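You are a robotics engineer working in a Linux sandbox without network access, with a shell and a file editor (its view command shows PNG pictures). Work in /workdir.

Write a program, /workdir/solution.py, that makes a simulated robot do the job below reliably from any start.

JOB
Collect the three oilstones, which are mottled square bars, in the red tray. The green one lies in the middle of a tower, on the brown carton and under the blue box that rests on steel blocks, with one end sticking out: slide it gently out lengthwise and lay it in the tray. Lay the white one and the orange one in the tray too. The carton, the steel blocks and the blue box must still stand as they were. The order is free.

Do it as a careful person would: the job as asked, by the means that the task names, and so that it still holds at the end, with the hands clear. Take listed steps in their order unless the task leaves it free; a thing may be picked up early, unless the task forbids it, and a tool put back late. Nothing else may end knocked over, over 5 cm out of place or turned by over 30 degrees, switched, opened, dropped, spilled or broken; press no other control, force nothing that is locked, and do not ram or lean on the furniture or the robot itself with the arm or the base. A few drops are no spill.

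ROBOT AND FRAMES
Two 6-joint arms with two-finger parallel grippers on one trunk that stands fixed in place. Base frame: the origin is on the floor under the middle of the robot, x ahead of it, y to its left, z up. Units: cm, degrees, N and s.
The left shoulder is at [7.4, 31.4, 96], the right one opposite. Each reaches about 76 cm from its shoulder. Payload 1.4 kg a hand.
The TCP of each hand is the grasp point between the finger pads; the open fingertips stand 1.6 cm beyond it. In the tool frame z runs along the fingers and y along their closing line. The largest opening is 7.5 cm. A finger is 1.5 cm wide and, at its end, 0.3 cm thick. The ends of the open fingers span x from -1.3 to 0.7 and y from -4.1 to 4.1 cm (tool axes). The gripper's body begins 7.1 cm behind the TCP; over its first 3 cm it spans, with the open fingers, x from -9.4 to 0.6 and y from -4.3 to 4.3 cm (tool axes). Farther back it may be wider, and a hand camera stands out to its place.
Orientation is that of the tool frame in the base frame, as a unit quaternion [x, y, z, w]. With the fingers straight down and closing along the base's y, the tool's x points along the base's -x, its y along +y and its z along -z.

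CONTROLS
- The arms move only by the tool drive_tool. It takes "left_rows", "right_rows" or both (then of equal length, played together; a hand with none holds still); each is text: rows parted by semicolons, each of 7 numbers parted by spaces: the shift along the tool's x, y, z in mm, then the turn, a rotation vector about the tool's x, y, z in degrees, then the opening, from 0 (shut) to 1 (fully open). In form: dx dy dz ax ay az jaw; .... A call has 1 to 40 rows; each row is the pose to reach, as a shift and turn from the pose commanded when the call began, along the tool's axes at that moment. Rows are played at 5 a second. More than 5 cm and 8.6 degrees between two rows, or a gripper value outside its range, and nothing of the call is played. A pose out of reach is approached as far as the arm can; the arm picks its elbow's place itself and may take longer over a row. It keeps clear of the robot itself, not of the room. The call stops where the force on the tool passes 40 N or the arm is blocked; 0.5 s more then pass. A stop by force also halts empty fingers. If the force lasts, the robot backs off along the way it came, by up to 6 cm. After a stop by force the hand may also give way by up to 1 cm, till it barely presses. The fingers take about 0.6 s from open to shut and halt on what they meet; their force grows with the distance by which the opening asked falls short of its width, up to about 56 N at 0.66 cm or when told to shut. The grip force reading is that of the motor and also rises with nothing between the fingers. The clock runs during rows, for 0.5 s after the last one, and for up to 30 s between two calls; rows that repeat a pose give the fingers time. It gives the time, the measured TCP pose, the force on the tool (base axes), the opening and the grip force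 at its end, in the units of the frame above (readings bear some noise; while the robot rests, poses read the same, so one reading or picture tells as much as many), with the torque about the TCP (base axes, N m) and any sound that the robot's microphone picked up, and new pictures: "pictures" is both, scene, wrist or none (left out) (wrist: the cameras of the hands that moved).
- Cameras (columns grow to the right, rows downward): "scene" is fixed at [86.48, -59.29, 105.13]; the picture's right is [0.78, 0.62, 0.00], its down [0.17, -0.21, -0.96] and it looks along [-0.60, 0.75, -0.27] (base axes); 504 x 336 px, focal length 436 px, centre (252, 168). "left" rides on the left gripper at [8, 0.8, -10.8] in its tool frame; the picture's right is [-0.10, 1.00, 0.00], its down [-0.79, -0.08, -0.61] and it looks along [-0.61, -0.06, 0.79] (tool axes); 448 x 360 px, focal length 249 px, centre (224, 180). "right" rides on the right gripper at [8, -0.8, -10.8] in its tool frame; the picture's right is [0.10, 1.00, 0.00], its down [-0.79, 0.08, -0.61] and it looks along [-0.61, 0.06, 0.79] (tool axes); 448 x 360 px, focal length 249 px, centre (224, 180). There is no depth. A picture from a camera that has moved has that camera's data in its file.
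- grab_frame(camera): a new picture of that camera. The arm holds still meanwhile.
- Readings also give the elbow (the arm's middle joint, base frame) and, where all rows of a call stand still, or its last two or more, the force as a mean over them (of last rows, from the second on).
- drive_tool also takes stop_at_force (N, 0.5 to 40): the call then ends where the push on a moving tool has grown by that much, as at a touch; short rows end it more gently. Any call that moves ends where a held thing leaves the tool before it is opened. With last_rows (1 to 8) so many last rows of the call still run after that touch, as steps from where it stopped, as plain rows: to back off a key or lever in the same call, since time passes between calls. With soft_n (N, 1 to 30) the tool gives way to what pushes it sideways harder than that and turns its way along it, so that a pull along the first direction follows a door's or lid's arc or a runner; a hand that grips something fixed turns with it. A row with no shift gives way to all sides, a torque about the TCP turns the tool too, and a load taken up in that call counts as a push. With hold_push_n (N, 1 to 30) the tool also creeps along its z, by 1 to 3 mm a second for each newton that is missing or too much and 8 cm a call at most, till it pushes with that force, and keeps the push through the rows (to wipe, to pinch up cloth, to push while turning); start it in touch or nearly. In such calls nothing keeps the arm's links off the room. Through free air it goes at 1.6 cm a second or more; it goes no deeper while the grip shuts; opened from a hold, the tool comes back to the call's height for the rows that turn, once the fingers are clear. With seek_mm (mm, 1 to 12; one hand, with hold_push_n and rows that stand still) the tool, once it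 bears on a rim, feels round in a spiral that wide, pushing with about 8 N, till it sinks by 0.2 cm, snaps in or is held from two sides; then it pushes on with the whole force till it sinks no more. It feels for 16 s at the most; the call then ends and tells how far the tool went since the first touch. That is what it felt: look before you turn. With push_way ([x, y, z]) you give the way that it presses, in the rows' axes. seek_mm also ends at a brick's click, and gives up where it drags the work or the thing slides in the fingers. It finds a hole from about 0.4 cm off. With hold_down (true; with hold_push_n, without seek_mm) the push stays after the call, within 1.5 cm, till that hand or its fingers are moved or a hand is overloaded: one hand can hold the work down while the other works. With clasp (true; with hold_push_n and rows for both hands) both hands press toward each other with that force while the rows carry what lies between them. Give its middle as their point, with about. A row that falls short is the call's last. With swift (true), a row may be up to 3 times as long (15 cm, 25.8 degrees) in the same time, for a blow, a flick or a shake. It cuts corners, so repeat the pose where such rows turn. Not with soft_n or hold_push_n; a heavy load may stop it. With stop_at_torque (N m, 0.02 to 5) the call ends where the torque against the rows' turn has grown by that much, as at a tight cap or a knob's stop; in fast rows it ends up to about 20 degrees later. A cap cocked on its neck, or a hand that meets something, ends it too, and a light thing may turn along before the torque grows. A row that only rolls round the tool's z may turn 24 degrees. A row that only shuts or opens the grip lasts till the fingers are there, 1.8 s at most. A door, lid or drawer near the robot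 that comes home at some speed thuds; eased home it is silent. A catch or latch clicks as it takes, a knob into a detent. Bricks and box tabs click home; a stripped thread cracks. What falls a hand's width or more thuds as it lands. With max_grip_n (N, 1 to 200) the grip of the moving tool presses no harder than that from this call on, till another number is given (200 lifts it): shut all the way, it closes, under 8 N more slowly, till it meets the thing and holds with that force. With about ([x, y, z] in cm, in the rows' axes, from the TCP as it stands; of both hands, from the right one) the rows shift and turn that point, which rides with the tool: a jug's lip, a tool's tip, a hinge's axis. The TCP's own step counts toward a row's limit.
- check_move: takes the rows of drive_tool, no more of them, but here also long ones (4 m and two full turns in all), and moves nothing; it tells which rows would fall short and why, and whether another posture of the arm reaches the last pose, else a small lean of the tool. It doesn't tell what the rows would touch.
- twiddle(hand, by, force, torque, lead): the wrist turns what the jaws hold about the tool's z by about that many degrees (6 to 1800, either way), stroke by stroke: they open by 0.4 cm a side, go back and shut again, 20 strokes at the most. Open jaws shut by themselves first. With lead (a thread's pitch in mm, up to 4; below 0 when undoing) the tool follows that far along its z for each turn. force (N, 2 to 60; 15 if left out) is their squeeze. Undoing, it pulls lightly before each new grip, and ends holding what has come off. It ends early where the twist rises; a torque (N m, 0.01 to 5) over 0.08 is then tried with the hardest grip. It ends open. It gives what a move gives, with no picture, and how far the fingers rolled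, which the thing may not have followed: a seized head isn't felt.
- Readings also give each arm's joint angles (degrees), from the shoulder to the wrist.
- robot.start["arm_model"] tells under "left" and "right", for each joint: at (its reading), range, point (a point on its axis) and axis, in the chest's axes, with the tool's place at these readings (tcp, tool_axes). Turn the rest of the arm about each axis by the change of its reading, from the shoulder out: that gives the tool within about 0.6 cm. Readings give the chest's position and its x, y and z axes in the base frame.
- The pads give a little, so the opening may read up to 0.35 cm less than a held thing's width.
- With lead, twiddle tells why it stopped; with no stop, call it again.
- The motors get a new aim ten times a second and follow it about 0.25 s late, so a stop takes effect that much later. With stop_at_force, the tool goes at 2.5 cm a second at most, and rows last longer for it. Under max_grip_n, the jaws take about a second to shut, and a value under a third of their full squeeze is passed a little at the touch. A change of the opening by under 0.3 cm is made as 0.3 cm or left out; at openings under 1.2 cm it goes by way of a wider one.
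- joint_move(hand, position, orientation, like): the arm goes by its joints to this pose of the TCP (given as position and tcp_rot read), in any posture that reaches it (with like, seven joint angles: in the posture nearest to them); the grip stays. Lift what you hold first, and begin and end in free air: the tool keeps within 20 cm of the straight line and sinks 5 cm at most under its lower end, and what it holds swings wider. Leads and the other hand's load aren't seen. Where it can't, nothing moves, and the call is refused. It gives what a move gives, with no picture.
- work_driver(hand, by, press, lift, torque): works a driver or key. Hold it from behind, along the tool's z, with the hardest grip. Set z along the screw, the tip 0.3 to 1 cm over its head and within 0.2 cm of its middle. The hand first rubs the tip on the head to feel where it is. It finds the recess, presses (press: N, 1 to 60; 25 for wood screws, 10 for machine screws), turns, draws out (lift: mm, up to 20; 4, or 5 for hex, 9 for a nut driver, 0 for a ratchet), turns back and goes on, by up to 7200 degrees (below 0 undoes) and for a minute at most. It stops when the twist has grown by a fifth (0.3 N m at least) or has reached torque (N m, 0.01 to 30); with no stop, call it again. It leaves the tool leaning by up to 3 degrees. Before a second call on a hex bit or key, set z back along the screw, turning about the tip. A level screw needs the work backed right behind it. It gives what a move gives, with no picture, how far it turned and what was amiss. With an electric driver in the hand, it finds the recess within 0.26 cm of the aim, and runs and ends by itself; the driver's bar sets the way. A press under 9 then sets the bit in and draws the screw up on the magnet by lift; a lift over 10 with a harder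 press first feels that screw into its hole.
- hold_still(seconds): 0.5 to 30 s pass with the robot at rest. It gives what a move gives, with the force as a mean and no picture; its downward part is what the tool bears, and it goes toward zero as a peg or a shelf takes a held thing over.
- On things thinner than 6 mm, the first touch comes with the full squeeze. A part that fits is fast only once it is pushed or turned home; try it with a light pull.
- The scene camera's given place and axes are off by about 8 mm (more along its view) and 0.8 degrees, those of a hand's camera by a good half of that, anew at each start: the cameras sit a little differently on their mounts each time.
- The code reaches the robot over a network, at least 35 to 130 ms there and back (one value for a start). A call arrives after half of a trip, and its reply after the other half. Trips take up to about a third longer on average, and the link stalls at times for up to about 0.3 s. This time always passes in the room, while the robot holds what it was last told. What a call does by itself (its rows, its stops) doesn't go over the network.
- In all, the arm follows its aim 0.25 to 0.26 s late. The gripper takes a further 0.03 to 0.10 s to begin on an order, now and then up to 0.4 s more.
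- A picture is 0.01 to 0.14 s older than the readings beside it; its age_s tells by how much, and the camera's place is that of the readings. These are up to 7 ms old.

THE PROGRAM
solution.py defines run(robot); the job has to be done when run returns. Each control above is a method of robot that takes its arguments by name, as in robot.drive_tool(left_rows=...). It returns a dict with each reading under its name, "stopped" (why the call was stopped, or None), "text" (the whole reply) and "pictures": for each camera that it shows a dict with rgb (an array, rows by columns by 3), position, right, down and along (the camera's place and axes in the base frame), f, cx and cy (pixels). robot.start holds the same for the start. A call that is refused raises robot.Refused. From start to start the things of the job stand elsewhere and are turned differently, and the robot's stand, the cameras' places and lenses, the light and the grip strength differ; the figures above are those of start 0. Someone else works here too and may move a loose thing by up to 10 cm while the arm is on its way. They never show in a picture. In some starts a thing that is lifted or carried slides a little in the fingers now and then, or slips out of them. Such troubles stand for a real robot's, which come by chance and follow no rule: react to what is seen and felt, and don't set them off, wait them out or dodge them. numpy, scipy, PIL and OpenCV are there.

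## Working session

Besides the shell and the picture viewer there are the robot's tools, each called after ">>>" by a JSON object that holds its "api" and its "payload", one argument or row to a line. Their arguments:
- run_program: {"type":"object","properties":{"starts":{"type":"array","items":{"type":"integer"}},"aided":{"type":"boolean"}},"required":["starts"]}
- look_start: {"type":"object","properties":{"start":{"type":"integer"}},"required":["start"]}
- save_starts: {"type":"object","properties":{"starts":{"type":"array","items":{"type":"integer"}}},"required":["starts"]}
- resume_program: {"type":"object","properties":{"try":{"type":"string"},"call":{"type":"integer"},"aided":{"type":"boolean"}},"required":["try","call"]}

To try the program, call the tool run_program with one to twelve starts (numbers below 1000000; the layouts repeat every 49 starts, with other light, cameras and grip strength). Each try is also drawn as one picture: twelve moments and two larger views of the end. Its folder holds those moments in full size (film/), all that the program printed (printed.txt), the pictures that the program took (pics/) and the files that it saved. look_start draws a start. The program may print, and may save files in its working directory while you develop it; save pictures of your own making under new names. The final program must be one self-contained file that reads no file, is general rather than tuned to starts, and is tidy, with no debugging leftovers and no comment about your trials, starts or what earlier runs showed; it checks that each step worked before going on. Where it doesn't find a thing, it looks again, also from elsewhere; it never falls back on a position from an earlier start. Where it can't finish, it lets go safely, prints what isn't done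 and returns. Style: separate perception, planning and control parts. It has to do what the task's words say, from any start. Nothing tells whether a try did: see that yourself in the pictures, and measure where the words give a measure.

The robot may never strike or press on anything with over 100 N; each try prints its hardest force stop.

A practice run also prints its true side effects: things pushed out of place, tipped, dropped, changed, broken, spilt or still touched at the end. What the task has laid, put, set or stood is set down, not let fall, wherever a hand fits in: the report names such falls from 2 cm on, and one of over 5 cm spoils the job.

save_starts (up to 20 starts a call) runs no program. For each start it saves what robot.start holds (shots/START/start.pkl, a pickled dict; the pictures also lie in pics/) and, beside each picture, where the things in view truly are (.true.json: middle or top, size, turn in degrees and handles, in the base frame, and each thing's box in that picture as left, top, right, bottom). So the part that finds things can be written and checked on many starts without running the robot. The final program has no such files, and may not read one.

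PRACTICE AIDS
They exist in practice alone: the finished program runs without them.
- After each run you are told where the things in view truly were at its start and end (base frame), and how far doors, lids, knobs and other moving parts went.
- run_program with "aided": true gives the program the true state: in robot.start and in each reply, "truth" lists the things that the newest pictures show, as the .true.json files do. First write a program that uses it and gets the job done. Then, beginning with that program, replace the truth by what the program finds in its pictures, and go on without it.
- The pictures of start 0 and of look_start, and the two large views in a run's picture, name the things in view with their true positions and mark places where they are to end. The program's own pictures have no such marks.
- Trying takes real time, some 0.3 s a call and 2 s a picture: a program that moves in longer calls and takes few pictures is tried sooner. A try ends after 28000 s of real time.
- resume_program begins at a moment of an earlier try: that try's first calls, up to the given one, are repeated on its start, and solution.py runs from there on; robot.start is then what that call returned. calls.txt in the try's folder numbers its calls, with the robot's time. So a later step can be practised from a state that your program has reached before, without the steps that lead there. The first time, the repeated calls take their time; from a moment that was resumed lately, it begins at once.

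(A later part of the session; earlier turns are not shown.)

```bash
cd /workdir && sed -n 371,720p src/b_perception.py
```

```text
            return (points, ways, edges, outline, points), 0.0
        keep = self._visible(picture, carry(frame, points), state, name)
        return tuple(part[keep] for part in (points, ways, edges, outline, points)), keep.mean()

    def _visible(self, picture, local, state, name=None):
        """Which points, given in the camera's frame, are in the picture and not hidden."""
        visible = sample(picture.clear, picture.project(local)) > 0.99
        for other in self.things.values():
            if other.name != name and (other.known or (other.name in self.tower and name in self.tower)):
                back = invert(self._frame(picture, other.name, state))
                for middle, half in other.solids():
                    visible &= ~box_hides(origin(back) - middle, carry(back, local) - middle, half - 0.05)
        return visible

    def _profiles(self, picture, name, frame, model, reach):
        """Looks across each model edge: how its points move with the frame, and how much of an
        edge of this thing the picture has at each offset, in half pixels, and how sharp it is."""
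        points, ways, _, outline, outward = model
        local, rotation = carry(frame, points), frame[:3, :3]
        pixels = picture.project(local)
        normals = unit(picture.project(local + 1e-3 * ways @ rotation.T) - pixels)[:, ::-1] * [1, -1]
        away = picture.project(local + 1e-3 * outward @ rotation.T) - pixels
        normals *= np.where((normals * away).sum(1) < 0, -1, 1)[:, None]
        gradient = np.c_[normals, -(normals * local[:, :2]).sum(1) / local[:, 2]]
        gradient *= picture.focal / np.maximum(local[:, 2:], 1)
        slopes = np.c_[gradient, np.cross(local - origin(frame), gradient)]

        line = pixels[:, None] + np.arange(-reach - 2, reach + 2.1, 0.5)[:, None] * normals[:, None]
        colour = sample(picture.colour, line, outside=(4.5, 4.5, 4.5))
        change = colour[:, 5:-3] - colour[:, 3:-5]
        kind = self.things[name].kind if name in self.things else name
        strength = sharpness = np.linalg.norm(change, axis=2)
        if kind == "stone":
            around = 0.5 * (colour[:, 8:] - colour[:, 6:-2] + colour[:, 2:-6] - colour[:, :-8])
            strength = np.minimum(strength, 1.5 * np.linalg.norm(change - around, axis=2))
            strength *= 1 - sample(picture.deep_red, line[:, :-8])
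        strength = strength ** 2 / (strength ** 2 + (0.1 if kind == "stone" else 0.15) ** 2)
        if kind in picture.maps:
            alike = sample(picture.maps[kind], line)
            fall = np.clip(1.5 * (alike[:, :-8] - alike[:, 8:]), 0, 1)
            within = np.minimum(alike[:, :-8], alike[:, 8:]) * (reach < 7)
            strength *= np.where(outline[:, None], fall, within)
        elif kind in ("fingers", "steel"):
            strength *= change.sum(2) > 0
        if kind != "fingers":
            strength *= sample(picture.clear, line[:, 4:-4]) > 0.99
        return slopes, strength, sharpness

    def _measure(self, picture, name, frame, model, width):
        """The nearest good edge across each model point: slopes, offsets and confidence."""
        reach = round(3 * width + 1)
        slopes, strength, sharpness = self._profiles(picture, name, frame, model, reach)
        across = np.linspace(-reach, reach, strength.shape[1])
        near = strength * np.exp(-0.5 * (across / width) ** 2)
        votes = near * strength * sharpness / (sharpness.max(1, keepdims=True) + 1e-6)
        return slopes, votes @ across / (votes.sum(1) + 1e-9), near.max(1)

    def _capture(self, picture, names, score, state, cov):
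        """Searches round a state, as far as the doubt allows, for the best fit to the picture."""
        slopes = {name: self._frame_slopes(picture, name, state) for name in names}
        root = np.linalg.cholesky(slopes[names[-1]] @ cov @ slopes[names[-1]].T + 1e-12 * np.eye(6))
        basis = np.linalg.solve(root, slopes[names[-1]] @ cov)
        levers, tables = [], []
        for name in names:
            model = self._model_points(picture, name, state)[0]
            if len(model[0]):
                found = self._profiles(picture, name, self._frame(picture, name, state), model, CAPTURE)
                levers.append(found[0] @ slopes[name] @ basis.T)
                tables.append(found[1])
        if not levers:
            return state
        levers, table = np.vstack(levers), np.vstack(tables).astype(np.float32)
        best = np.zeros((1, 6))
        for spread in (2.0, 1.0, 0.5, 0.25):
            width = max(1.5, 0.8 * spread * np.median(np.linalg.norm(levers, axis=1)))
            widened = cv2.blur(cv2.dilate(table, np.ones((1, 2 * int(width / 2) + 1))), (2 * int(width) + 1, 1))
            trials = np.resize(best, (400, 6)) + spread * self.random.normal(size=(400, 6))
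            columns = np.clip(2 * (trials @ levers.T + CAPTURE) + 0.5, 0, 4 * CAPTURE).astype(int)
            merits = (widened[np.arange(len(table)), columns].mean(1) - 0.004 * (trials ** 2).sum(1)
                      + 0.4 * score(state + trials @ basis))
            best = trials[np.argsort(-merits)[:16]]
        return state + best[:4].mean(0) @ basis

    def _align(self, picture, names, state, prior, cov, widths):
        """Pulls the models of some things onto the picture's edges, from coarse to fine."""
        frame_slopes = {name: self._frame_slopes(picture, name, state) for name in names}
        for step, width in enumerate(widths):
            if step % 3 == 0:
                models = {name: self._model_points(picture, name, state) for name in names}
            weight, pull = np.zeros_like(cov), np.zeros_like(state)
            hits = total = 0.0
            for name, (model, _) in models.items():
                if not len(model[0]):
                    continue
                frame = self._frame(picture, name, state)
                slopes, offsets, confidence = self._measure(picture, name, frame, model, width)
                trust = confidence ** 2 / (1 + (offsets / width) ** 2) / width ** 2
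                table = np.c_[slopes, offsets]
                by_edge = (model[2] == np.unique(model[2])[:, None]) * 1.0
                sums = by_edge @ (table * trust[:, None])
                bias = 0.3 + 0.03 * picture.focal / np.linalg.norm(origin(frame))
                normal = (table.T @ (table * trust[:, None])
                          - sums.T @ (sums / (by_edge @ trust + bias ** -2)[:, None]))
                weight += frame_slopes[name].T @ normal[:6, :6] @ frame_slopes[name]
                pull += frame_slopes[name].T @ normal[:6, 6]
                share = model[3] / np.sqrt(by_edge.sum(1) @ by_edge)
                hits, total = hits + share @ confidence, total + share.sum()
            pull += weight @ (state - prior)
            state = prior + posterior(cov, weight) @ pull
        seen = max(share for _, share in models.values())
        return Fit(prior, cov, weight, pull, hits / max(total, 1e-9), seen)

    def _contrast(self, picture, name, frames, likeness, clear):
        """For each trial frame: how much more the thing's inside looks like it than its surround."""
        thing = self.things[name]
        inside, around = thing.probes()
        pixels = picture.project(carry(frames, np.vstack([inside, around])))
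        weights, values = sample(clear, pixels), sample(likeness, pixels)
        count = len(inside)
        weights[:, count:] *= ~box_hides(origin(invert(frames))[:, None], around, thing.half + 0.4)
        means = [((weights * values)[:, part].sum(1) + 0.4 * doubt) / (weights[:, part].sum(1) + doubt)
                 for part, doubt in ((slice(count), 0.15 * count), (slice(count, None), 2.0))]
        return np.where(weights[:, :count].mean(1) > 0.3, means[0] - means[1], 0)

    def _scorer(self, picture, names):
        """A function that tells, for trial states, how well some things stand out where they would be."""
        first, clear = self.things[names[0]], picture.clear.copy()
        if first.kind == "stone":
            for other in self.things.values():
                if other.known and other is not first and other.kind != "tray" and not first.holder:
                    corners = carry(self._frame(picture, other.name, None), CORNERS * other.half)
                    if corners[:, 2].max() > 1:
                        picture.cover(clear, corners, 1)
            depth = 12.0 if first.holder else picture.bench_depth(self.camera(picture.camera))
            maps = {first.name: picture.mottle(depth, first.name != "green")}
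        else:
            maps = {name: picture.maps[name] for name in names if name in picture.maps}
        return lambda states: np.mean([self._contrast(picture, name, self._frame(picture, name, states),
                                                      likeness, clear) for name, likeness in maps.items()], 0)

    def _guesses(self, thing, score, into_state, tumbled):
        """States for the places where a thing may be if it has moved, from a coarse search."""
        step = 1.3 if thing.kind == "stone" else 2.0
        low, high = WORKSPACE - self.place_of(thing.name)[:2]
        if thing.known:
            low, high = np.clip(low, -SEARCH_RADIUS, -step), np.clip(high, step, SEARCH_RADIUS)
        turns = np.arange(-30, 31, 15) if thing.known and not tumbled else np.arange(-90, 90, 15)
        turns = (0,) if thing.name in self.tower else turns
        moves = grid(*map(np.arange, low, high, (step, step)), (0,), (0,), (0,), turns)
        steps = np.array([step / 2, step / 2, 0, 0, 0, 7 * (len(turns) > 1)])
        rough = score(self.state + moves @ into_state)
        for _ in range(4 if thing.kind == "stone" else 2):
            if rough.max() < 0.1:
                return
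            best = moves[rough.argmax()]
            apart = np.abs(moves - best)
            apart[:, 5] = np.minimum(apart[:, 5], 180 - apart[:, 5])
            rough[(apart <= 4.1 * steps).all(1)] = 0
            for scale in (1, 0.6, 0.35):
                near = best + self.random.normal(size=(120, 6)) * steps * scale
                best = near[np.argsort(score(self.state + near @ into_state))[-8:]].mean(0)
            yield self.state + best @ into_state

    def _hypotheses(self, names, score, sought, tumbled):
        """What may have become of some things: a state to start from, the doubt round that,
        the doubt round the old belief, and how unlikely it is."""
        thing = self.things[names[0]]
        into_state = sum(np.eye(len(self.state))[self.slots[name]] for name in names)
        free = np.array([1, 1, 1, 1, 1, thing.name not in self.tower])

        def widened(spread):
            return self.cov + into_state.T @ np.diag((free * spread) ** 2) @ into_state

        if thing.known:
            yield self.state, self.cov, self.cov, 0.0
        if thing.holder:
            yield self.state, widened(SLIDE_SPREAD), widened(SLIDE_SPREAD), SLID
            along = np.r_[thing.anchor[:3, 0], 0, 0, 0] @ into_state
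            for shift in (-7.5, -5, -2.5, 2.5, 5, 7.5):
                near = widened(SLIDE_SPREAD) + np.outer(along, along)
                yield self.state + shift * along, near, near + 16 * np.outer(along, along), TUMBLED
        elif sought:
            guesses = list(self._guesses(thing, score, into_state, tumbled))
            for state in [self.state] * thing.known + guesses:
                yield state, widened(GUESS_SPREAD), widened(MOVED_SPREAD), MOVED
                if tumbled and thing.kind == "stone":
                    yield state, widened(GUESS_SPREAD + TILT_SPREAD), widened(MOVED_SPREAD + TILT_SPREAD), TUMBLED

    def _overlaps(self, name, state):
        """Whether a stone would lie inside another thing."""
        axis = carry(self.pose(name, state), np.outer(np.linspace(-5, 5, 9), X))
        return any(box_distance(carry(invert(self.pose(other.name, state)), axis), other.half).min() < 0.2
                   for other in self.things.values()
                   if other.known and other.name != name and other.kind != "tray")

    def _aspect(self, picture, name, state):
        """How many pixels of a thing's outline are in view, and how steeply (0 to 1) it is seen."""
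        points, _, edges, outline, _ = self._model_points(picture, name, state)[0]
        pixels = picture.project(carry(self._frame(picture, name, state), points[outline]))
        length = np.linalg.norm(np.diff(pixels, axis=0), axis=1) @ (np.diff(edges[outline]) == 0)
        ray = unit(origin(self.camera(picture.camera)) - origin(self.pose(name, state)))
        return length, np.interp(np.degrees(np.arcsin(ray[2])), GRAZING, (0, 1))

    def _find(self, picture, names, sought, tumbled):
        """The best fit for some things that move as one, or None; sought ones may have moved."""
        thing, score = self.things[names[0]], self._scorer(picture, names)
        distance = np.linalg.norm(origin(self._frame(picture, thing.name, None)))
        coarse = np.clip((0.35 if thing.kind == "stone" else 0.5) * picture.focal / distance, 1.5, 5)
        widths = [*np.geomspace(coarse, 1, 7), 1, 1]
        fits = []
        for state, near, cov, penalty in self._hypotheses(names, score, sought, tumbled):
            if penalty >= MOVED and any(fit.match > SURE and fit.penalty < MOVED for fit in fits):
                break
            prior = self.state if thing.known else state
            for start, first in ((state, 0), (self._capture(picture, names, score, state, near), 3)):
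                fit = self._align(picture, names, start, prior, cov, widths[first:])
                fit.contrast, fit.penalty = score(fit.state[None])[0], penalty
                fit.outline, fit.steep = self._aspect(picture, thing.name, fit.state)
                inside = penalty and thing.kind == "stone" and self._overlaps(thing.name, fit.state)
                if convincing(fit, thing) and not inside:
                    fits.append(fit)
        return max(fits, key=lambda fit: merit(fit, thing), default=None)

    def _fit_fingers(self, picture):
        """Calibrates where a hand camera sits, from the outline of the open fingers."""
        slot = self.slots[picture.camera, "mount"]
        known = self.mount_known[picture.camera]
        fits = []
        for shift in [np.zeros(3)] if known else 0.5 * np.vstack([np.zeros(3), CORNERS]):
            state = self.state.copy()
            state[slot][:3] += shift
            widths = (1.5, 1, 1) if known else (8, 6, 4, 3, 2, 1.5, 1, 1)
            fits.append(self._align(picture, ["fingers"], state, self.state, self.cov, widths))
        best = max(fits, key=lambda fit: fit.match)
        if best.match > 0.6:
            self.state, self.cov = best.state, best.cov
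            self.mount_known[picture.camera] = True

    def _cover_hands(self, picture):
        """Marks what the grippers hide."""
        for side in SIDES:
            frame = invert(self.camera(picture.camera)) @ self.tool(side)
            margin = 3 if self.mount_known[side] or side != picture.camera else 12
            for shape in gripper_shapes(self.opening[side]):
                local = carry(frame, shape)
                if side == picture.camera or local[:, 2].min() > 1:
                    picture.cover(picture.clear, local, margin)

    def _trace_bench(self, picture):
        """Follows the bench from the things toward the robot, as far as a picture shows it unbroken."""
        (near, right), (_, left) = np.min(self.footholds, 0), np.max(self.footholds, 0)
        steps = np.arange(max(near, TRACE_LIMIT) + 2, TRACE_LIMIT - 0.25, -0.5)
        points = grid(steps, np.arange(right, left + 1), (self.bench_height(),))
        local = carry(invert(self.camera(picture.camera)), points)
        colours = sample(picture.colour, picture.project(local)).reshape(len(steps), -1, 3)
        visible = self._visible(picture, local, None).reshape(len(steps), -1)
        for k in range(4, len(steps)):
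            change = np.linalg.norm(colours[k] - colours[k - 4], axis=1)[visible[k] & visible[k - 4]]
            if len(change) < 12 or np.median(change) > EDGE_CONTRAST:
                return
            self.bench_traced = min(self.bench_traced, steps[k])

    def in_view(self, picture, name):
        """The share of a known thing's edges that a picture should show."""
        return self._model_points(picture, name, self.state)[1]

    def observe(self, picture, sought=(), tumbled=False):
        """Updates the belief from a picture; gives the names of the things that it confirms.

        Known things are looked for round their places, unknown sought ones everywhere."""
        if picture.camera != "scene" and self.opening[picture.camera] > 4:
            self._fit_fingers(picture)
        self._cover_hands(picture)
        found = []
        for names in (self.tower, ["tray"], *([name] for name in STONES if name not in self.tower)):
            thing = self.things[names[0]]
            wanted = any(name in sought for name in names)
            if thing.holder not in (None, picture.camera):
                continue
            if not wanted and not (thing.known and max(self.in_view(picture, n) for n in names) > 0.2):
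                continue
            fit = self._find(picture, names, wanted, tumbled)
            if fit is None:
                continue
            self.state, self.cov = fit.state, fit.cov
            for name in names:
                if not self.things[name].known and name in ("carton", "tray", "white", "orange"):
                    self.footholds += [p[:2] for p in carry(self.pose(name), CORNERS * self.things[name].half * 0.8)]
                self.things[name].known = True
            found += names
        if "tray" in found:
            self._trace_bench(picture)
        return found


def convincing(fit, thing):
    """Whether a fit may be believed; a new place or a grazing view takes more proof."""
    needed = {"stone": 0.67 - 0.22 * fit.steep, "tray": 0.45, "carton": 0.3}[thing.kind]
    if fit.match < needed:
        return False
    if thing.holder or not fit.penalty:
        return fit.seen > (0.05 if thing.holder else 0.2) and fit.surprise < 40
    if thing.kind == "stone":
        return fit.seen > 0.4 and fit.match > 0.5 and fit.contrast > 0.35 * fit.steep
    return fit.seen > 0.3 and fit.contrast > 0.2


def merit(fit, thing):
    """How well a fit is borne out, to choose between several."""
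    if thing.kind == "stone":
        contrast = 0 if thing.holder else 0.3 * fit.steep * fit.contrast
        proof = (fit.match - 0.45 + contrast) * np.sqrt(fit.outline) / 6
    else:
        proof = (fit.match - 0.35 + fit.contrast) * np.sqrt(fit.seen)
    return proof - fit.surprise / 200 - fit.penalty


def posterior(cov, weight):
    result = np.linalg.solve(np.eye(len(cov)) + cov @ weight, cov)
    return (result + result.T) / 2


def read_pose(reply, side):
    turn = Rotation.from_quat(reply[side + "_tcp_rot"]).as_rotvec(degrees=True)
    return make_pose(reply[side + "_position"], turn)


def camera_pose(data):
    return axes_pose(data["position"], data["right"], data["down"], data["along"])


def finger_points(opening):
    """Points on both fingers' outlines: places, directions, edge numbers, outward directions."""
    parts = []
    for sign in (1, -1):
        corners = (FINGER_OUTLINE + opening / 2 * Y) * [1, sign, 1]
        middle = np.array([0.3, sign * (opening / 2 + 0.2), -1.5])
        for a, b, count in zip(corners, corners[1:], (14, 4, 1, 10, 14)):
            points = a + (b - a) * (np.arange(count)[:, None] + 0.5) / count
            parts.append((points, np.tile(b - a, (count, 1)), np.full(count, len(parts)), points - middle))
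    return [np.concatenate(part) for part in zip(*parts)]


def gripper_shapes(opening):
    """Convex shapes, in tool axes, that together cover a gripper."""
    finger = np.vstack([FINGER_OUTLINE, [[0.65, 2.2, -6.2], [0.65, 0, -6.2], [-9, 0, -6], [-9, 2.2, -6]]])
    body = grid((-9.4, 0.8), (-2.2 - max(opening / 2, 2), 2.2 + max(opening / 2, 2)), (-5.7, -9.5))
    return [(finger + opening / 2 * Y) * [1, sign, 1] for sign in (1, -1)] + [body]
```

```bash
cd /workdir && cat src/c_planning.py; cat dev/rec.py; cat dev/plan_all.sh
```

```text
# ==============================================================================
# Planning
# ==============================================================================

# A finger in slices along the tool's z: z, x of its slanted edge, thickness there and at its flat side.
FINGER_SLICES = ((1.5, -0.8, 0.3, 0.3), (0.7, -1.5, 0.3, 0.4), (-0.3, -2.3, 0.3, 0.55),
                 (-1.3, -3.1, 0.3, 0.8), (-2.3, -4.0, 0.4, 1.2), (-3.4, -5.0, 0.6, 1.65),
                 (-4.6, -6.9, 1.0, 2.1), (-5.9, -9.4, 2.0, 2.3))
FINGER_FLAT = 0.65
# Balls (x, y, z, radius) that stand for the gripper's rail, its body and its camera.
BODY_BALLS = np.vstack([grid((-8.1, -5.8, -3.4, -1.1), (-3, 0, 3), (-8.5,), (1.7,)),
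                        grid((0,), (-3.8, 3.8), (-7.6, -9.4), (0.6,)),
                        grid((-4.4,), (0,), (-11, -14.5, -18), (3.4,)),
                        [[8.7, 0, -11.7, 2.0], [5.5, 0, -11.5, 1.5], [2.5, 0, -11.5, 1.5]]])
ROBOT_BEAM = (make_pose([2, 0, 80]), np.array([14.0, 50.0, 11.0]))
PARKED = {"left": (24, 45, 99), "right": (24, -45, 99)}
GAZE = unit(np.array([-0.34, 0.0, 0.94]))
FLIPS = spin(UP, (0, 180))

TIP_GAP = 0.5           # of the fingertips above what the stone lies on
RELEASE_OPENING = 3.3
APPROACH = (7, 3, 0)    # distances from a grasp at which the hand stops to look
LIFT = 5.5              # of a carried stone above its place
STONE_OFFSET = 6.1      # of the green stone's middle from that of the steel blocks, lengthwise
PULL = 9.4              # the least by which the green stone is drawn out; more where the arm reaches
DRIFT = 1.6             # the most by which it then comes toward the robot, where the reach runs out
MIN_SLACK, MIN_ROOM, PATH_ROOM = 0.45, 0.2, 2.6
REGRASP_COST = 5.0

# How a stone is taken: the pose that it will have between the pads, relative to how it lies,
# the tool's pose relative to that, and the direction from which the hand comes.
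Pick = namedtuple("Pick", "side offset grasp opening back")
Place = namedtuple("Place", "pose in_tray")    # a pose in the tray's frame or in the room


@lru_cache
def hand_balls(opening):
    """Balls that stand for a hand; they grow with the doubt far from the fingertips."""
    finger = []
    for z, edge, thin, thick in FINGER_SLICES:
        count = round((FINGER_FLAT - edge) / (1.1 + 0.4 * thick)) + 1
        ends = [[x, (opening + t) / 2, z, 0.55 * t]
                for x, t in ((FINGER_FLAT - 0.55 * thick, thick), (edge + 0.5 * thin, thin))]
        finger.append(np.linspace(*ends, count))
        if thick > 1:
            finger.append([[FINGER_FLAT - 0.4, opening / 2 + thick - 0.3, z, 0.4]])
    balls = np.vstack([*finger, np.vstack(finger) * [1, -1, 1, 1], BODY_BALLS])
    balls[:, 3] += 0.04 * np.maximum(np.hypot(balls[:, 0], balls[:, 2]) - 3, 0)
    return balls


def stone_outline(heights):
    half = STONE_WIDTH / 2
    return grid(np.linspace(-0.5, 0.5, 9) * STONE_LENGTH, (-half, half), heights)


@lru_cache
def grasp_family(in_tower):
    """Poses of the tool on a stone, in its frame; where along it the pads bear; and costs."""
    rows = [grid((-4, -2, 0, 2, 4), (-26, -14, 0, 12, 24, 33, 39, 44)), grid((3, 5.2), (39, 44, 49)),
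            grid((-5.15,), (-26, -18, -10, 0))]
    if in_tower:
        rows.append(grid((-4.9, -5.2, -5.4, -5.6, -5.8), (-22, -17, -13, -10, -7, -4, -1, 3)))
    along, tilt = np.vstack(rows).T
    turned, balls = spin(Y, tilt) @ spin(X, 180), hand_balls(STONE_WIDTH)
    lowest = (carry(turned, balls[:, :3])[..., 2] - balls[:, 3]).min(-1)
    grasps = nudge(turned, np.c_[along, 0 * along, TIP_GAP - STONE_WIDTH / 2 - lowest])
    pad = grid(np.arange(-2.95, FINGER_FLAT, 0.1), (0,), np.arange(-1.3, 1.6, 0.1))
    pad = carry(grasps, pad[pad[:, 0] > 0.8 * pad[:, 2] - 2.0])
    touching = box_distance(pad, np.array(SIZES["stone"]) / 2) < 0
    middle = (pad[..., 0] * touching).sum(-1) / touching.sum(-1)
    area = 0.01 * touching.sum(-1)
    cost = 0.15 * np.abs(middle) + 4 / np.maximum(area - 1, 0.01) + (tilt / 38) ** 2
    return grasps, middle, cost


def skews(in_tower, pivots):
    """How closing pads may turn a stone into line with them, round each pivot; with costs."""
    if in_tower:
        roll, turn, flip = grid((0, -8, 8, -82, 82, -90, 90), (0,), (0, 180)).T[..., None]
        shifts = np.where(np.abs(roll[..., None]) > 45, 0.35 * UP, 0.25 * Y)
    else:
        roll, turn, flip = grid((0, -11, 11, -20, 20), (0, -16, 16, -30, 30, -42, 42), (0, 180)).T[..., None]
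        shifts = 0.035 * np.abs(roll[..., None]) * UP
    centres = make_pose(np.outer(pivots, X))
    offsets = nudge(spin(UP, flip) @ centres @ spin(UP, turn) @ spin(X, roll) @ invert(centres), shifts)
    both_bear = np.abs(pivots) + STONE_WIDTH / 2 * np.tan(np.radians(np.abs(turn))) < 5.6
    costs = 0.16 * np.abs((roll + 45) % 90 - 45) + 0.08 * np.abs(turn)
    return offsets, np.where(both_bear, costs, np.inf)


def leans(leaning):
    """Poses (and their costs) in which a stone may be let go, relative to lying flat."""
    ways = np.vstack([grid((0, -12, 12, -25, 25), (0,), (0,)), grid((0,), (-9, 9), (0,)),
                      grid((0, -15, 15), (0,), (0.9,))])[:None if leaning else 1]
    poses = make_pose(turn=ways * (1 - UP))
    lowest = carry(poses, CORNERS * np.array(SIZES["stone"]) / 2)[..., 2].min(-1)
    poses = nudge(poses, np.outer(ways[:, 2] - lowest - STONE_WIDTH / 2, UP))
    return (FLIPS[:, None] @ poses).reshape(-1, 4, 4), np.tile(np.abs(ways) @ [0.14, 0.35, 3], 2)


def reach_cost(slack):
    return 2.5 / (np.abs(slack) + 0.3)


def straight(start, end, step=2.5, turn=5.5):
    change = gap(start, end)
    count = int(max(np.divide(span(change), (step, turn)))) + 1
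    return nudge(start, *np.split(np.outer(np.arange(1, count + 1) / count, change), 2, -1))


def swung(arm, start, end):
    """The path on which all joints turn evenly."""
    first, last = arm.inverse(start)[0], arm.inverse(end)[0]
    fine = arm.forward(np.linspace(first, last, 13))
    lengths, angles = span(gap(fine[:-1], fine[1:]))
    count = int(12 * max(lengths.max() / 2.5, angles.max() / 5.5)) + 1
    return arm.forward(np.linspace(first, last, count + 1)[1:])


def facing_down(bearing, outward=0, sideways=0, roll=0):
    """A tool pose with the fingers down and the camera toward the robot, then tilted and rolled."""
    return spin(UP, bearing) @ spin(Y, 180 - outward) @ spin(X, sideways) @ spin(UP, roll)


class Planner:
    """Chooses viewpoints, grasps, places and paths from what the world model believes."""

    def __init__(self, world):
        self.world = world
        self.grasps, _, self.grasp_costs = grasp_family(False)
        self.random = np.random.default_rng(1)
        self.eyes = []

    # ---- reach and room

    def _obstacles(self):
        boxes = [ROBOT_BEAM]
        if not self.world.things["carton"].known:
            boxes.append((make_pose([60, 0, BENCH_Z]), np.array([35, 60, TOWER_HEIGHT])))
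        for name, thing in self.world.things.items():
            if thing.known and not thing.holder:
                pose = self.world.pose(name)
                boxes += [(pose @ make_pose(middle), half) for middle, half in thing.solids()]
        return boxes

    def _clearance(self, points, radii):
        """Distances (up to 5) of sets of balls from the things, and from the bench."""
        room = np.full(points.shape[:-1], 5.0)
        for pose, half in self._obstacles():
            near = (np.abs(points - origin(pose)) < np.abs(pose[:3, :3]) @ half + 5 + radii[:, None]).all(-1)
            distance = box_distance(carry(invert(pose), points[near]), half)
            room[near] = np.minimum(room[near], distance - np.broadcast_to(radii, near.shape)[near])
        return room.min(-1), (points[..., 2] - radii).min(-1) - self.world.bench_height()

    def _room(self, side, tools, opening, load=None):
        """Clearance of an arm, with a stone if that is given in the tool's frame."""
        arm, balls = self.world.arms[side], hand_balls(opening)
        if load is not None:
            corners = carry(load, stone_outline((-STONE_WIDTH / 2, STONE_WIDTH / 2)))
            balls = np.vstack([balls, np.c_[corners, np.zeros(len(corners))]])
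        _, elbow, link = arm.chain(arm.inverse(tools)[0])
        wrist = carry(link, np.array([[0, 0, 0], [arm.LINK, 0, 0], [arm.LINK, 0, 4]]))
        fore = wrist[..., :1, :] + (elbow[..., None, :] - wrist[..., :1, :]) * [[0.25], [0.5]]
        points = np.concatenate([carry(tools, balls[:, :3]), wrist, fore], -2)
        return self._clearance(points, np.r_[balls[:, 3], np.full(5, 4.2)])

    def _slack(self, side, tools):
        return self.world.arms[side].slack(tools, self.world.joint_errors(side))

    def _rate(self, side, tools, opening, shifts):
        """The cost of working at each tool pose and, shifted in the room, round it."""
        costs = np.full(tools.shape[:-2], np.inf)
        good = self._slack(side, tools) > MIN_SLACK
        poses = nudge(tools[good][:, None], np.broadcast_to(shifts, good.shape + shifts.shape[-2:])[good])
        slack = self._slack(side, poses).min(-1)
        room, height = self._room(side, poses[slack > MIN_SLACK], opening)
        good[good] = slack > MIN_SLACK
        room = np.where(height.min(-1) > 0.1, room.min(-1), 0)
        costs[good] = np.where(room > MIN_ROOM, reach_cost(slack[slack > MIN_SLACK])
                               + 1 / np.clip(room, MIN_ROOM, 2), np.inf)
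        return costs

    # ---- paths and viewpoints

    def _shortfall(self, side, path, load):
        """By how much a path lacks room; near its ends it needs no more than they have."""
        joints = self.world.arms[side].inverse(path)[0]
        if self._slack(side, path[1:]).min() < 0.1 or np.abs(np.diff(joints, axis=0)).max() > 14:
            return np.inf
        room = np.minimum(*self._room(side, path, self.world.opening[side], load))
        if room.min() < min(room[0], room[-1], 1.3) - 0.3:
            return np.inf
        gone = np.r_[0, np.cumsum(np.max(np.multiply(span(gap(path[:-1], path[1:])), [[1], [0.15]]), 0))]
        needed = np.minimum(room[0] + 0.4 * gone, room[-1] + 0.4 * (gone[-1] - gone)) - 0.3
        astray = load is not None and not self.world.on_bench(origin(path @ load)).all()
        return (np.minimum(needed, PATH_ROOM) - room).max() + 0.6 * astray

    def _paths(self, side, start, goal):
        """Paths between two poses, the most direct first."""
        arm = self.world.arms[side]
        yield straight(start, goal)
        yield swung(arm, start, goal)
        for rise in (3, 7, 12):
            high = [nudge(pose, rise * UP) for pose in (start, goal)]
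            if self._slack(side, np.array(high)).min() > MIN_SLACK:
                yield np.vstack([straight(start, high[0]), swung(arm, *high), straight(high[1], goal)])
        first, last = arm.inverse(start)[0], arm.inverse(goal)[0]
        shares, scatter = self.random.random((2, 400, 1))
        vias = first + (last - first) * shares + self.random.normal(size=(400, 6)) * 35 * scatter
        detours = np.linalg.norm(vias - first, axis=1) + np.linalg.norm(vias - last, axis=1)
        vias = arm.forward(vias[np.argsort(detours)])
        for via in vias[self._slack(side, vias) > MIN_SLACK]:
            yield np.vstack([swung(arm, start, via), swung(arm, via, goal)])

    def route(self, side, goal):
        """A clear path from the hand to a pose, as direct as can be, or None."""
        start, load = self.world.tool(side), self.world.load(side)
        best, lowest = None, np.inf
        for number, path in enumerate(self._paths(side, start, goal)):
            shortfall = self._shortfall(side, np.vstack([start[None], path]), load)
            if shortfall < lowest - 0.1:
                best, lowest = path, shortfall
            if lowest < 0.05 + number / 200:
                break
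        return best

    def parked(self, side):
        x, y, _ = PARKED[side] - self.world.arms[side].base
        return nudge(facing_down(np.degrees(np.arctan2(y, x))), PARKED[side])

    def viewpoint(self, side, target):
        """A pose well above the things from which a hand's camera sees a point, from a new side."""
        arm, count = self.world.arms[side], 800
        x, y, _ = target - arm.base
        angles = self.random.uniform(-1, 1, (4, count)) * [[25], [45], [30], [100]]
        turned = facing_down(*(angles + [[np.degrees(np.arctan2(y, x))], [20], [0], [0]]))
        gaze = turned[:, :3, :3] @ GAZE
        distance = self.random.uniform(24, 55, count)
        eyes = target - gaze * distance[:, None]
        tools = nudge(turned, eyes - turned[:, :3, :3] @ origin(MOUNTS[side]))
        room, height = self._room(side, tools, FULL_OPENING)
        good = (self._slack(side, tools) > 2) & (room > 4) & (height > TOWER_HEIGHT + 1.5)
        costs = distance / 25 + 3 * gaze[:, 2]
        for eye, direction in self.eyes:
            costs += np.exp(-np.linalg.norm(eyes - eye, axis=1) / 12 - np.linalg.norm(gaze - direction, axis=1))
        for name in ("box", "carton"):
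            if self.world.things[name].known:
                back = invert(self.world.pose(name))
                costs += 3 * box_hides(carry(back, eyes), carry(back, target[None]), self.world.things[name].half)
        if not good.any():
            return None
        best = np.where(good, costs, np.inf).argmin()
        self.eyes.append((eyes[best], gaze[best]))
        return tools[best]

    # ---- where a stone may be laid

    def _spots(self, poses, name):
        """The clearance of a stone at each of these poses from the other things."""
        outline = stone_outline((0,))
        with self.world.without(name):
            return self._clearance(carry(poses, outline), np.zeros(len(outline)))[0]

    def tray_slots(self, name):
        """Poses in the tray for a stone, at costs that heed the room left for the others."""
        tray = self.world.things["tray"]
        x, y, turn = grid(np.arange(-7, 7.1, 1), np.arange(-5, 5.1, 1), np.arange(-90, 90, 15)).T
        height = TRAY_FLOOR - tray.half[2] + STONE_WIDTH / 2
        local = make_pose(np.c_[x, y, height + 0 * x], np.outer(turn, UP))
        inside = (np.abs(carry(local, stone_outline((0,)))[..., :2]) < tray.half[:2] - TRAY_WALL).all((1, 2))
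        poses = self.world.pose("tray") @ local[inside]
        room = self._spots(poses, name)
        poses, costs = poses[room > 0.4], 1.2 / np.minimum(room[room > 0.4], 2.5)
        others = sum(not self.world.in_tray(other) for other in STONES if other != name)
        if others and len(poses):
            tools = poses[:, None] @ FLIPS[:, None, None] @ self.grasps
            slack = np.maximum(*(self._slack(side, tools).max(0) for side in SIDES))
            reach = np.where(slack > MIN_SLACK, self.grasp_costs + reach_cost(slack), 12).min(1)
            worth = np.exp(-costs - reach)
            between = carry(invert(poses)[:, None] @ poses, stone_outline((0,))[::2] * [1, 0, 0])
            apart = box_distance(between, self.world.things[name].half).min(-1) - STONE_WIDTH / 2
            apart = np.minimum(apart, apart.T)
            fits = np.where(apart > 0.7, np.exp(-2.5 / np.maximum(apart, 0.7)), 0)
            choices = fits * worth
            left = choices.sum(1) if others == 1 else (choices @ fits * choices).sum(1)
            costs = costs + np.log((left.max() + 1e-20) / (left + 1e-20))
        keep = np.argsort(costs)[:200]
        return poses[keep], costs[keep]

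    def bench_spots(self, name):
        """Poses on the free bench where a stone can wait for another grasp."""
        points = self.random.uniform(*self.world.bench_area(), (3000, 2))
        points = points[np.linalg.norm(points - [6, 0], axis=1) < 66]
        points = np.c_[points, np.full(len(points), self.world.bench_height() + STONE_WIDTH / 2)]
        poses = make_pose(points, np.outer(self.random.uniform(-90, 90, len(points)), UP))
        room = self._spots(poses, name)
        good = (room > 1.5) & self.world.on_bench(carry(poses, grid((-3, 3), (-1, 1), (0,)))).all(-1)
        return poses[good][:300], 2 / room[good][:300]

    def _laying(self, name, side, grasps, poses, costs, leaning):
        """Costs of laying a stone at each pose with each grasp, and the poses of release."""
        tilts, tilt_costs = leans(leaning)
        poses = (poses[:, None] @ tilts).reshape(-1, 4, 4)
        with self.world.without(name):
            rates = self._rate(side, poses[:, None] @ grasps, RELEASE_OPENING, np.outer((0, LIFT), UP))
        return poses, rates + np.add.outer(costs, tilt_costs).reshape(-1, 1)

    def _onward(self, name, spots, slots):
        """The cost of taking a stone from each spot on the bench into the tray."""
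        totals = np.full(len(spots), 30.0)
        for side in SIDES:
            laying = self._laying(name, side, self.grasps, *slots, False)[1].min(0, initial=np.inf)
            useful = np.argsort(laying + self.grasp_costs)[:20]
            with self.world.without(name):
                tools = spots[:, None] @ FLIPS[:, None, None] @ self.grasps[useful]
                rates = self._rate(side, tools, 5.6, np.outer((0, LIFT), UP)).min(0)
            totals = np.minimum(totals, (rates + (laying + self.grasp_costs)[useful]).min(1))
        return totals + REGRASP_COST

    def _goals(self, name):
        """Where a stone may go next, with costs: into the tray, or else onto the bench."""
        slots = self.tray_slots(name)
        yield slots, True
        spots, costs = self.bench_spots(name)
        yield (spots, costs + self._onward(name, spots, slots)), False

    # ---- taking and laying

    def way_off(self, name):
        """The direction in which a stone comes free."""
        return -self.world.pose("box")[:3, 0] if self.world.in_tower(name) else UP

    def slide(self, name):
        """Poses for the green stone on its way out, clear of the steel blocks and barely off the carton."""
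        way, stone, side = self.way_off(name), self.world.pose(name), self.world.things[name].holder
        middle = (self.world.place_of("near steel") + self.world.place_of("far steel")) / 2
        middle[2] = self.world.place_of("carton")[2] + (SIZES["carton"][2] + STONE_WIDTH) / 2 + 0.3
        along = way * np.sign(way @ stone[:3, 0])
        across = unit(stone[:3, 1] - along * (along @ stone[:3, 1]))
        line = axes_pose(middle + STONE_OFFSET * way, along, across, np.cross(along, across))
        pulls = np.array([1, 2, 3, 4.5, 6, 7.7, PULL, PULL + 1.3, PULL + 2.6])
        poses, grasp = nudge(line, np.outer(pulls, way)), invert(self.world.load(side))
        slack = self._slack(side, poses @ grasp)
        drifts = np.clip(1 - slack, 0, np.interp(pulls, (PULL / 2, PULL), (0, DRIFT)))
        poses, wanted = nudge(poses, np.outer(-drifts, X)), (pulls <= PULL) | (slack > 1.5)
        return poses[wanted & (pulls > (origin(stone) - origin(line)) @ way + 0.4)]

    def tool_over(self, name, place, height):
        """The tool's pose with the held stone at some height over its place."""
        pose = self.world.pose("tray") @ place.pose if place.in_tray else place.pose
        return nudge(pose @ invert(self.world.load(self.world.things[name].holder)), height * UP)

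    def free_fall(self, name):
        """How far the held stone can be lowered before it or the hand meets something."""
        side, depths = self.world.things[name].holder, np.arange(0, 30, 0.25)
        tools = nudge(self.world.tool(side), np.outer(-depths, UP))
        room = np.minimum(*self._room(side, tools, STONE_WIDTH, self.world.load(side)))
        return depths[(room < 0.1).argmax()]

    def still_good(self, name, place, over):
        """Whether a place can still be used after a new look from the tool pose over it."""
        side, final = self.world.things[name].holder, self.tool_over(name, place, 0)
        distance, angle = span(gap(over, nudge(final, LIFT * UP)))
        room = self._room(side, final, STONE_WIDTH, self.world.load(side))[0]
        return distance < 2.2 and angle < 14 and room > 0 and self._slack(side, final) > 0.15

    def _takings(self, name, side):
        """The grasps with which a hand can take a stone, each with its cost."""
        stone, in_tower, way = self.world.pose(name), self.world.in_tower(name), self.way_off(name)
        grasps, pivots, grasp_costs = grasp_family(in_tower)
        offsets, skew_costs = skews(in_tower, pivots)
        if not in_tower:
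            swept = self._spots(stone @ offsets, name)
            skew_costs[2:] += np.where(swept[2:] > 0.8, 0, np.inf)
        tools = stone @ offsets @ grasps
        onward = np.outer((0, LIFT), UP)
        if in_tower:
            onward = np.outer((0, PULL / 2, PULL), way) - np.outer((0, 0, DRIFT), X)
        backs = [unit(share * way - (1 - share) * tools[..., :3, 2]) for share in (0, 0.5, 1)]
        openings = (FULL_OPENING, 5.6, 4.4)
        costs = np.zeros((len(openings), len(backs)) + tools.shape[:2])
        for k, opening in enumerate(openings):
            costs[k] = self._rate(side, tools, opening, onward) + 2 / (opening - STONE_WIDTH - 0.5)
            good = np.isfinite(costs[k, 0])
            for m, back in enumerate(backs):
                shifts = back[good][:, None] * np.array([1.5, *APPROACH[:-1]])[:, None]
                costs[k, m][good] += 0.4 * self._rate(side, tools[good], opening, shifts) + 0.5 * m
        costs += skew_costs + grasp_costs
        for number, grasp in enumerate(grasps):
            k, m, turn = np.unravel_index(costs[..., number].argmin(), costs.shape[:3])
            if np.isfinite(costs[k, m, turn, number]):
                pick = Pick(side, offsets[turn, number], grasp, openings[k], backs[m][turn, number])
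                yield costs[k, m, turn, number], pick

    def pick(self, name, unrest=0.0):
        """How best to take a stone so that it gets into the tray, or None."""
        takings = {side: list(self._takings(name, side)) for side in SIDES}
        best, lowest = None, np.inf
        for goals, in_tray in self._goals(name):
            for side, options in takings.items():
                if options and len(goals[0]):
                    grasps = np.array([pick.grasp for _, pick in options])
                    costs = self._laying(name, side, grasps, *goals, len(options) < 12)[1].min(0)
                    costs += [cost + unrest * self.random.random() for cost, _ in options]
                    if costs.min() < lowest:
                        best, lowest = options[costs.argmin()][1], costs.min()
            if lowest < 17:
                break
        self.cost = lowest
        return best

    def places(self, name, unrest=0.0, regrasp=False):
        """Where to let go of a held stone, the best places first; for a regrasp, on the bench."""
        side = self.world.things[name].holder
        grasp, options = invert(self.world.load(side))[None], []
        for goals, in_tray in self._goals(name):
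            poses, costs = self._laying(name, side, grasp, *goals, True)
            poses = invert(self.world.pose("tray")) @ poses if in_tray else poses
            costs += unrest * self.random.random(costs.shape) + 50 * (regrasp and in_tray)
            options += [(cost, Place(pose, in_tray)) for pose, (cost,) in zip(poses, costs) if cost < np.inf]
            options.sort(key=lambda option: option[0])
            if options and options[0][0] < 11:
                break
        self.cost = options[0][0] if options else np.inf
        return [place for _, place in options[:8]]


# ---- dev recorder
import pickle, time, traceback
LOG = []; NOTES = []; CALLS = []; SNAPS = []
np.set_printoptions(precision=2, suppress=True, linewidth=170)
def note(*a): NOTES.append('%d: ' % len(CALLS) + ' '.join(str(x) for x in a))
_find = World._find; _conv = convincing; FITS = []; EVENTS = []
def convincing(fit, thing):
    FITS.append(fit); return _conv(fit, thing)
def find(w, pic, names, *a):
    FITS.clear(); r = _find(w, pic, names, *a); f = r or max(FITS, key=lambda f:merit(f,w.things[names[0]]), default=None)
    if f: LOG.append('%s%s%s %.2f/%.2f/%.1f/%.0f' % ('' if r else '!', names[0][0], '++' if f.penalty > .2 else '+' if f.penalty else '', f.match, f.contrast, f.seen, f.surprise))
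    return r
World._find = find
def event(name, make):
    f = getattr(World, name)
    def g(w, *a):
        EVENTS.append((name, *make(w, *a))); return f(w, *a)
    setattr(World, name, g)
event('read', lambda w, r: ({k: v for k, v in r.items() if k != 'pictures'},))
event('grip', lambda w, n, side, pose: (n, side, invert(w.pose(n)) @ pose))
event('release', lambda w, n: (n,)); event('forget', lambda w, n: (n,)); event('loosen', lambda w, n: (n,))
def terr(w, name, T):
    P = w.pose(name); k = {'stone': 'oilstone', 'tray': 'reject tray', 'box': 'spares box', 'carton': 'carton'}[w.things[name].kind]
    c = [(np.array(t.get('centre') or np.add(t['top'], [0, 0, .7])), t['yaw']) for t in T or [] if t['name'] == k]
    if not c: return None
    c, y = min(c, key=lambda a: np.linalg.norm(a[0] - origin(P)))
    return np.r_[origin(P) - c, (heading(P) - y + 90) % 180 - 90]
_obs = World.observe
def observe(w, pic, sought=(), *a, **k):
    import copy
    LOG.clear(); t0 = time.time(); ref = lambda: w.camera('scene') if pic.camera == 'scene' else w.tool(pic.camera)
    before = {n: invert(ref()) @ w.pose(n) for n in w.things}; snap = pickle.dumps(w.__dict__ | {'things': {n: t.__dict__ for n, t in w.things.items()}, 'arms': None})
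    f = _obs(w, pic, sought, *a, **k); out = []
    for n in ('box', 'tray', 'white', 'orange', 'green'):
        if n in f:
            d = span(gap(before[n], invert(ref()) @ w.pose(n))); e = terr(w, n, CALLS[-1][2].get('truth'))
            out.append('%s%s d%.1f/%.1f' % (n[0], '*' if w.things[n].holder else '', *d) + ('' if e is None else ' e(%.1f %.1f %.1f %.0f)' % tuple(e)))
    EVENTS.append(('look', len(SNAPS)))
    SNAPS.append((len(CALLS), snap, pic.camera, list(sought), a, k))
    note('LOOK#%d' % (len(SNAPS) - 1), pic.camera[0], '%.0fs' % (time.time() - t0), '; '.join(out), '|', ' '.join(LOG)); return f
World.observe = observe
def desc(p):
    g = p.grasp; tilt = np.degrees(np.arcsin(-g[2, 0])); s = origin(g)[0] * np.sign(g[0, 0]); r = Rotation.from_matrix(p.offset[:3, :3]).as_euler('ZYX', degrees=True); r[0] = (r[0] + 90) % 180 - 90
    return '%s s%.1f t%.0f%s%s%s' % (p.side[0].upper(), s, tilt, ' r%.0f' % r[2] if abs(r[2]) > 1 else '', ' g%.0f' % r[0] if abs(r[0]) > 1 else '', ' o%.0f' % p.opening if p.opening < 7 else '')
def wrap(cls, name, show):
    f = getattr(cls, name)
    def g(self, *a, **k):
        r = f(self, *a, **k); note(show(self, r, *a)); return r
    setattr(cls, name, g)
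wrap(Planner, 'pick', lambda s, r, n, *a: 'PICK %s %s cost %.1f' % (n, r and desc(r), getattr(s, 'cost', 0)))
wrap(Planner, 'places', lambda s, r, n, *a: 'PLACES %s %s cost %.1f' % (n, r and (r[0].in_tray, gap(np.eye(4), r[0].pose)), getattr(s, 'cost', 0)))
wrap(Hand, 'settle', lambda s, r, g, *a: 'settle %s' % gap(g, s.world.tool(s.side)))
wrap(Hand, 'shut', lambda s, r: 'SHUT %.2f' % s.world.opening[s.side])
_init = Setback.__init__
Setback.__init__ = lambda s, *a: (_init(s, *a), note('SETBACK', *a))[0]
SAID = []
def print(*a):
    import builtins
    t = ' '.join(map(str, a))[:90]
    if t not in SAID and len(SAID) < 7 or 'one:' in t: builtins.print('[%d]' % len(CALLS), t)
    SAID.append(t) if t not in SAID else None
class Recorder:
    def __init__(s, robot): s.robot, s.start, s.Refused = robot, robot.start, robot.Refused
    def __getattr__(s, name):
        def call(**k):
            r = getattr(s.robot, name)(**k); CALLS.append((name, k, r)); return r
        return call
_run = run
def run(robot):
    try: _run(Recorder(robot))
    finally:
        open('notes.txt', 'w').write('\n'.join(NOTES) + '\n'); pickle.dump((robot.start, CALLS, SNAPS, EVENTS), open('log.pkl', 'wb'))
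#!/bin/bash
cd /workdir; export OMP_NUM_THREADS=1 OPENBLAS_NUM_THREADS=1
L="$@"; [ -z "$L" ] && L=$(seq 0 48); A=$(echo $L | tr ' ' '\n' | awk 'NR%2'); B=$(echo $L | tr ' ' '\n' | awk 'NR%2==0')
python3 dev/t_plan.py $A > /tmp/pa.txt 2>&1 & python3 dev/t_plan.py $B > /tmp/pb.txt 2>&1; wait; cat /tmp/pa.txt /tmp/pb.txt | sort -n > /tmp/plan.txt
```

```bash
cd /workdir && cat dev/ed.py && awk '{ if (length($0) > 100) c++; if (length($0) > 110) d++ } END {print c, d}' src/*.py && grep -ln "white\|orange" dev/*.py dev/*.sh dev/n && cat dev/t_plan.py && cat dev/replay.py && (python3 -m pyflakes --version; python3 -m pycodestyle --version; python3 -m black --version) 2>&1 | head
```

```text
def edit(p,*pairs):
    s=open(p).read()
    for a,b in pairs:
        assert s.count(a)==1,(p,a,s.count(a)); s=s.replace(a,b)
    open(p,'w').write(s)
59 7
dev/cat.py
dev/colstat.py
dev/look.py
dev/mkcal.py
dev/rec.py
dev/replay.py
dev/t_feat.py
dev/t_lay.py
dev/t_plan.py
dev/t_scene.py
dev/t_seq.py
exec(open('/workdir/dev/pt.py').read())
from feas import layout
def true_world(n):
    st,tr=layout(n); w=World(start(n))
    for k in w.tower: w.state[w.slots[k]][:2]=st[0][0]-[0.5,-4.1]-WORKSPACE.mean(0); w.things[k].known=True
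    for k,(c,y) in zip(('white','orange'),st[1:]): w.put(k,make_pose(np.r_[c,72.25],y*UP),np.zeros(6))
    w.put('tray',make_pose(np.r_[tr[0],72.2],tr[1]*UP),np.zeros(6))
    w.footholds=[p[:2] for k in ('carton','tray','white','orange') for p in carry(w.pose(k),CORNERS*w.things[k].half*.8)]
    w.bench_traced=44.0; return w
def desc(p):
    g=p.grasp; tilt=np.degrees(np.arcsin(-g[2,0])); s=origin(g)[0]*np.sign(g[0,0]); r=Rotation.from_matrix(p.offset[:3,:3]).as_euler('ZYX',degrees=True); r[0]=(r[0]+90)%180-90
    return '%s s%.1f t%.0f%s%s%s'%(p.side[0].upper(),s,tilt,' r%.0f'%r[2] if abs(r[2])>1 else '',' g%.0f'%r[0] if abs(r[0])>1 else '',' o%.0f'%p.opening if p.opening<7 else '')
def settle(w,side,T): w.joints[side]=w.arms[side].inverse(T)[0]
import os
ORDER={'g':('green','white','orange'),'w':STONES}[os.environ.get('O','w')]
if __name__=='__main__':
 for n in map(int,sys.argv[1:]):
    w=true_world(n); P=Planner(w); out=[]; t0=time.time()
    for name in ORDER:
        for k in range(3):
            for sd in SIDES: settle(w,sd,P.parked(sd))
            p=P.pick(name)
            if p is None: out.append(name[0]+': NONE'); break
            c=P.cost; T=w.pose(name)@p.offset@p.grasp; w.opening[p.side]=p.opening
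            r1=P.route(p.side,nudge(T,7*p.back))
            settle(w,p.side,T); tw=w.in_tower(name); way=P.way_off(name); w.put(name,T@invert(p.grasp),np.zeros(6),p.side); w.opening[p.side]=2.5
            settle(w,p.side,nudge(T,way*(PULL if tw else LIFT)))
            pl=P.places(name)
            if not pl: out.append(name[0]+': NOPLACE'); w.things[name].holder=None; w.things[name].known=False; break
            r2=P.route(p.side,P.tool_over(name,pl[0],LIFT)); q=w.pose("tray")@pl[0].pose if pl[0].in_tray else pl[0].pose; dz=origin(q)[2]-(72.75 if pl[0].in_tray else 72.25); lean=np.degrees(np.arccos(min(1,q[2,2])))
            w.put(name,make_pose(np.r_[origin(q)[:2],72.75 if pl[0].in_tray else 72.25],heading(q)*UP),np.zeros(6))
            out.append('%s:%s>%s%s %.0f%s%s'%(name[0],desc(p),'T' if pl[0].in_tray else '(%.0f,%.0f)'%tuple(origin(q)[:2]),(' l%.0f'%lean if lean>1 else '')+(' d%.1f'%dz if dz>.7 else ''),c,' !R1' if r1 is None else '',' !R2' if r2 is None else ''))
            if pl[0].in_tray: break
    print(n,'ok ' if all(w.in_tray(k) for k in STONES) else 'BAD','%.0fs'%(time.time()-t0),' | '.join(out),flush=True)
# replay.py [-v] RUN[:last look][@k,k..] : runs the present perception over a recorded run
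exec(open('/workdir/dev/pt.py').read())
import os
ALIAS={'white':STONES[0],'orange':STONES[1]}
def replay(run,last=999,show=(),verbose=False,hook=None):
    start,CALLS,SNAPS,EVENTS=pickle.load(open('/workdir/runs/%s/log.pkl'%run,'rb')); w=World(start); ims=[]; rows=[]; al=lambda n:ALIAS.get(n,n); t0=time.time()
    for ev in EVENTS:
        if ev[0]=='read': w.read(ev[1])
        elif ev[0]=='grip': w.grip(al(ev[1]),ev[2],w.pose(al(ev[1]))@ev[3])
        elif ev[0]=='release': w.release(al(ev[1]))
        elif ev[0]=='loosen': w.loosen(al(ev[1]))
        elif ev[0]=='forget': w.forget(al(ev[1]))
        elif ev[0]=='look':
            k=ev[1]
            if k>last: break
            c,snap,cam,sought,a,kw=SNAPS[k]; d=CALLS[c-1][2]['pictures'][cam]; T=CALLS[c-1][2].get('truth'); pic=w.picture(cam,d); LOG.clear()
            sought=[al(n) for n in sought]; tumbled=bool(a and a[0])
            if w.held() and not tumbled: sought=[n for n in sought if n!='tray' or cam=='scene']
            if k<12 and run<'012': sought+=[n for n in STONES[:2] if not w.things[n].known and cam!='scene']
            ref=lambda: w.camera('scene') if cam=='scene' else w.tool(cam)
            before={n:invert(ref())@w.pose(n) for n in w.things}; was={n:t.known for n,t in w.things.items()}; RES.clear()
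            f=w.observe(pic,sought,tumbled); txt=[]
            for n,(fit,ok) in RES.items():
                m='box' if n=='carton' else n; dd=span(gap(before[m],invert(ref())@w.pose(m))); e=terr(w,m,T) if T else np.zeros(4)
                rows.append(dict(run=run,k=k,name=n,held=bool(w.things[n].holder),ok=ok,was=was[n],sought=n in sought or (n=='carton' and 'green' in sought and 'green' in w.tower),d=dd,e=e,cam=cam,**{x:getattr(fit,x) for x in ('match','contrast','seen','surprise','penalty')}))
                if ok: txt.append('%s%s d%.1f/%.1f e(%.1f %.1f %.1f %.0f)'%(n[0],'*' if w.things[n].holder else '',*dd,*e))
            if verbose or k in show: print(k,cam[0],'; '.join(txt),'|',' '.join(LOG))
            if k in show: ims.append(draw(w,pic,d['rgb'],'%s %d'%(run[4:],k)))
            if hook: hook(w,pic,d,k,T)
    rows[0]['bench']='B%.0f/%.0f'%(np.min(w.footholds,0)[0],w.bench_traced)
    return rows,ims,time.time()-t0
RES={}; _find2=World._find
def find2(w,pic,names,*a):
    r=_find2(w,pic,names,*a); f=r or max(FITS,key=lambda f:merit(f,w.things[names[0]]),default=None)
    if f: RES[names[0]]=(f,r is not None)
    return r
World._find=find2
def summary(rows):
    tag=lambda r:'%s%s%d'%(r['name'][0],'*' if r['held'] else '',r['k']); ok=[r for r in rows if r['ok'] and r['was']]
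    return rows[0]['bench']+' n%d su%.1f'%(len(ok),np.mean([r['surprise'] for r in ok]))+' MISS '+' '.join(tag(r) for r in rows if not r['ok'] and r['was'] and r['sought'] and r['seen']>.15)+' (other %d)'%sum(not r['ok'] and r['was'] and not r['sought'] and r['seen']>0.35 for r in rows)+' JUMP '+' '.join(tag(r)+':%.1f/%.0f'%r['d'] for r in ok if r['k']>4 and (r['d'][0]>1.3 or r['d'][1]>5))+' ERR '+' '.join(tag(r) for r in ok if r['k']>4 and (np.linalg.norm(r['e'][:3])>3 or abs(r['e'][3])>5))
if __name__=='__main__':
    ims=[]; R=[]
    for a in sys.argv[1:]:
        if a=='-v': continue
        a,_,show=a.partition('@'); run,_,last=a.partition(':'); show=[int(x) for x in show.split(',') if x]
        rows,im,t=replay(run,int(last or max(show,default=999)),show,'-v' in sys.argv); ims+=im; R+=rows
        if not show: print(run,'%.0fs'%t,summary(rows)[:420],flush=True)
    if ims: mont(ims,min(4,len(ims)),'/workdir/dev/v.png')
    pickle.dump(R,open('/tmp/rows%s.pkl'%os.environ.get('TAG',''),'wb'))
python3.13: No module named pyflakes
python3.13: No module named pycodestyle
python3.13: No module named black
```

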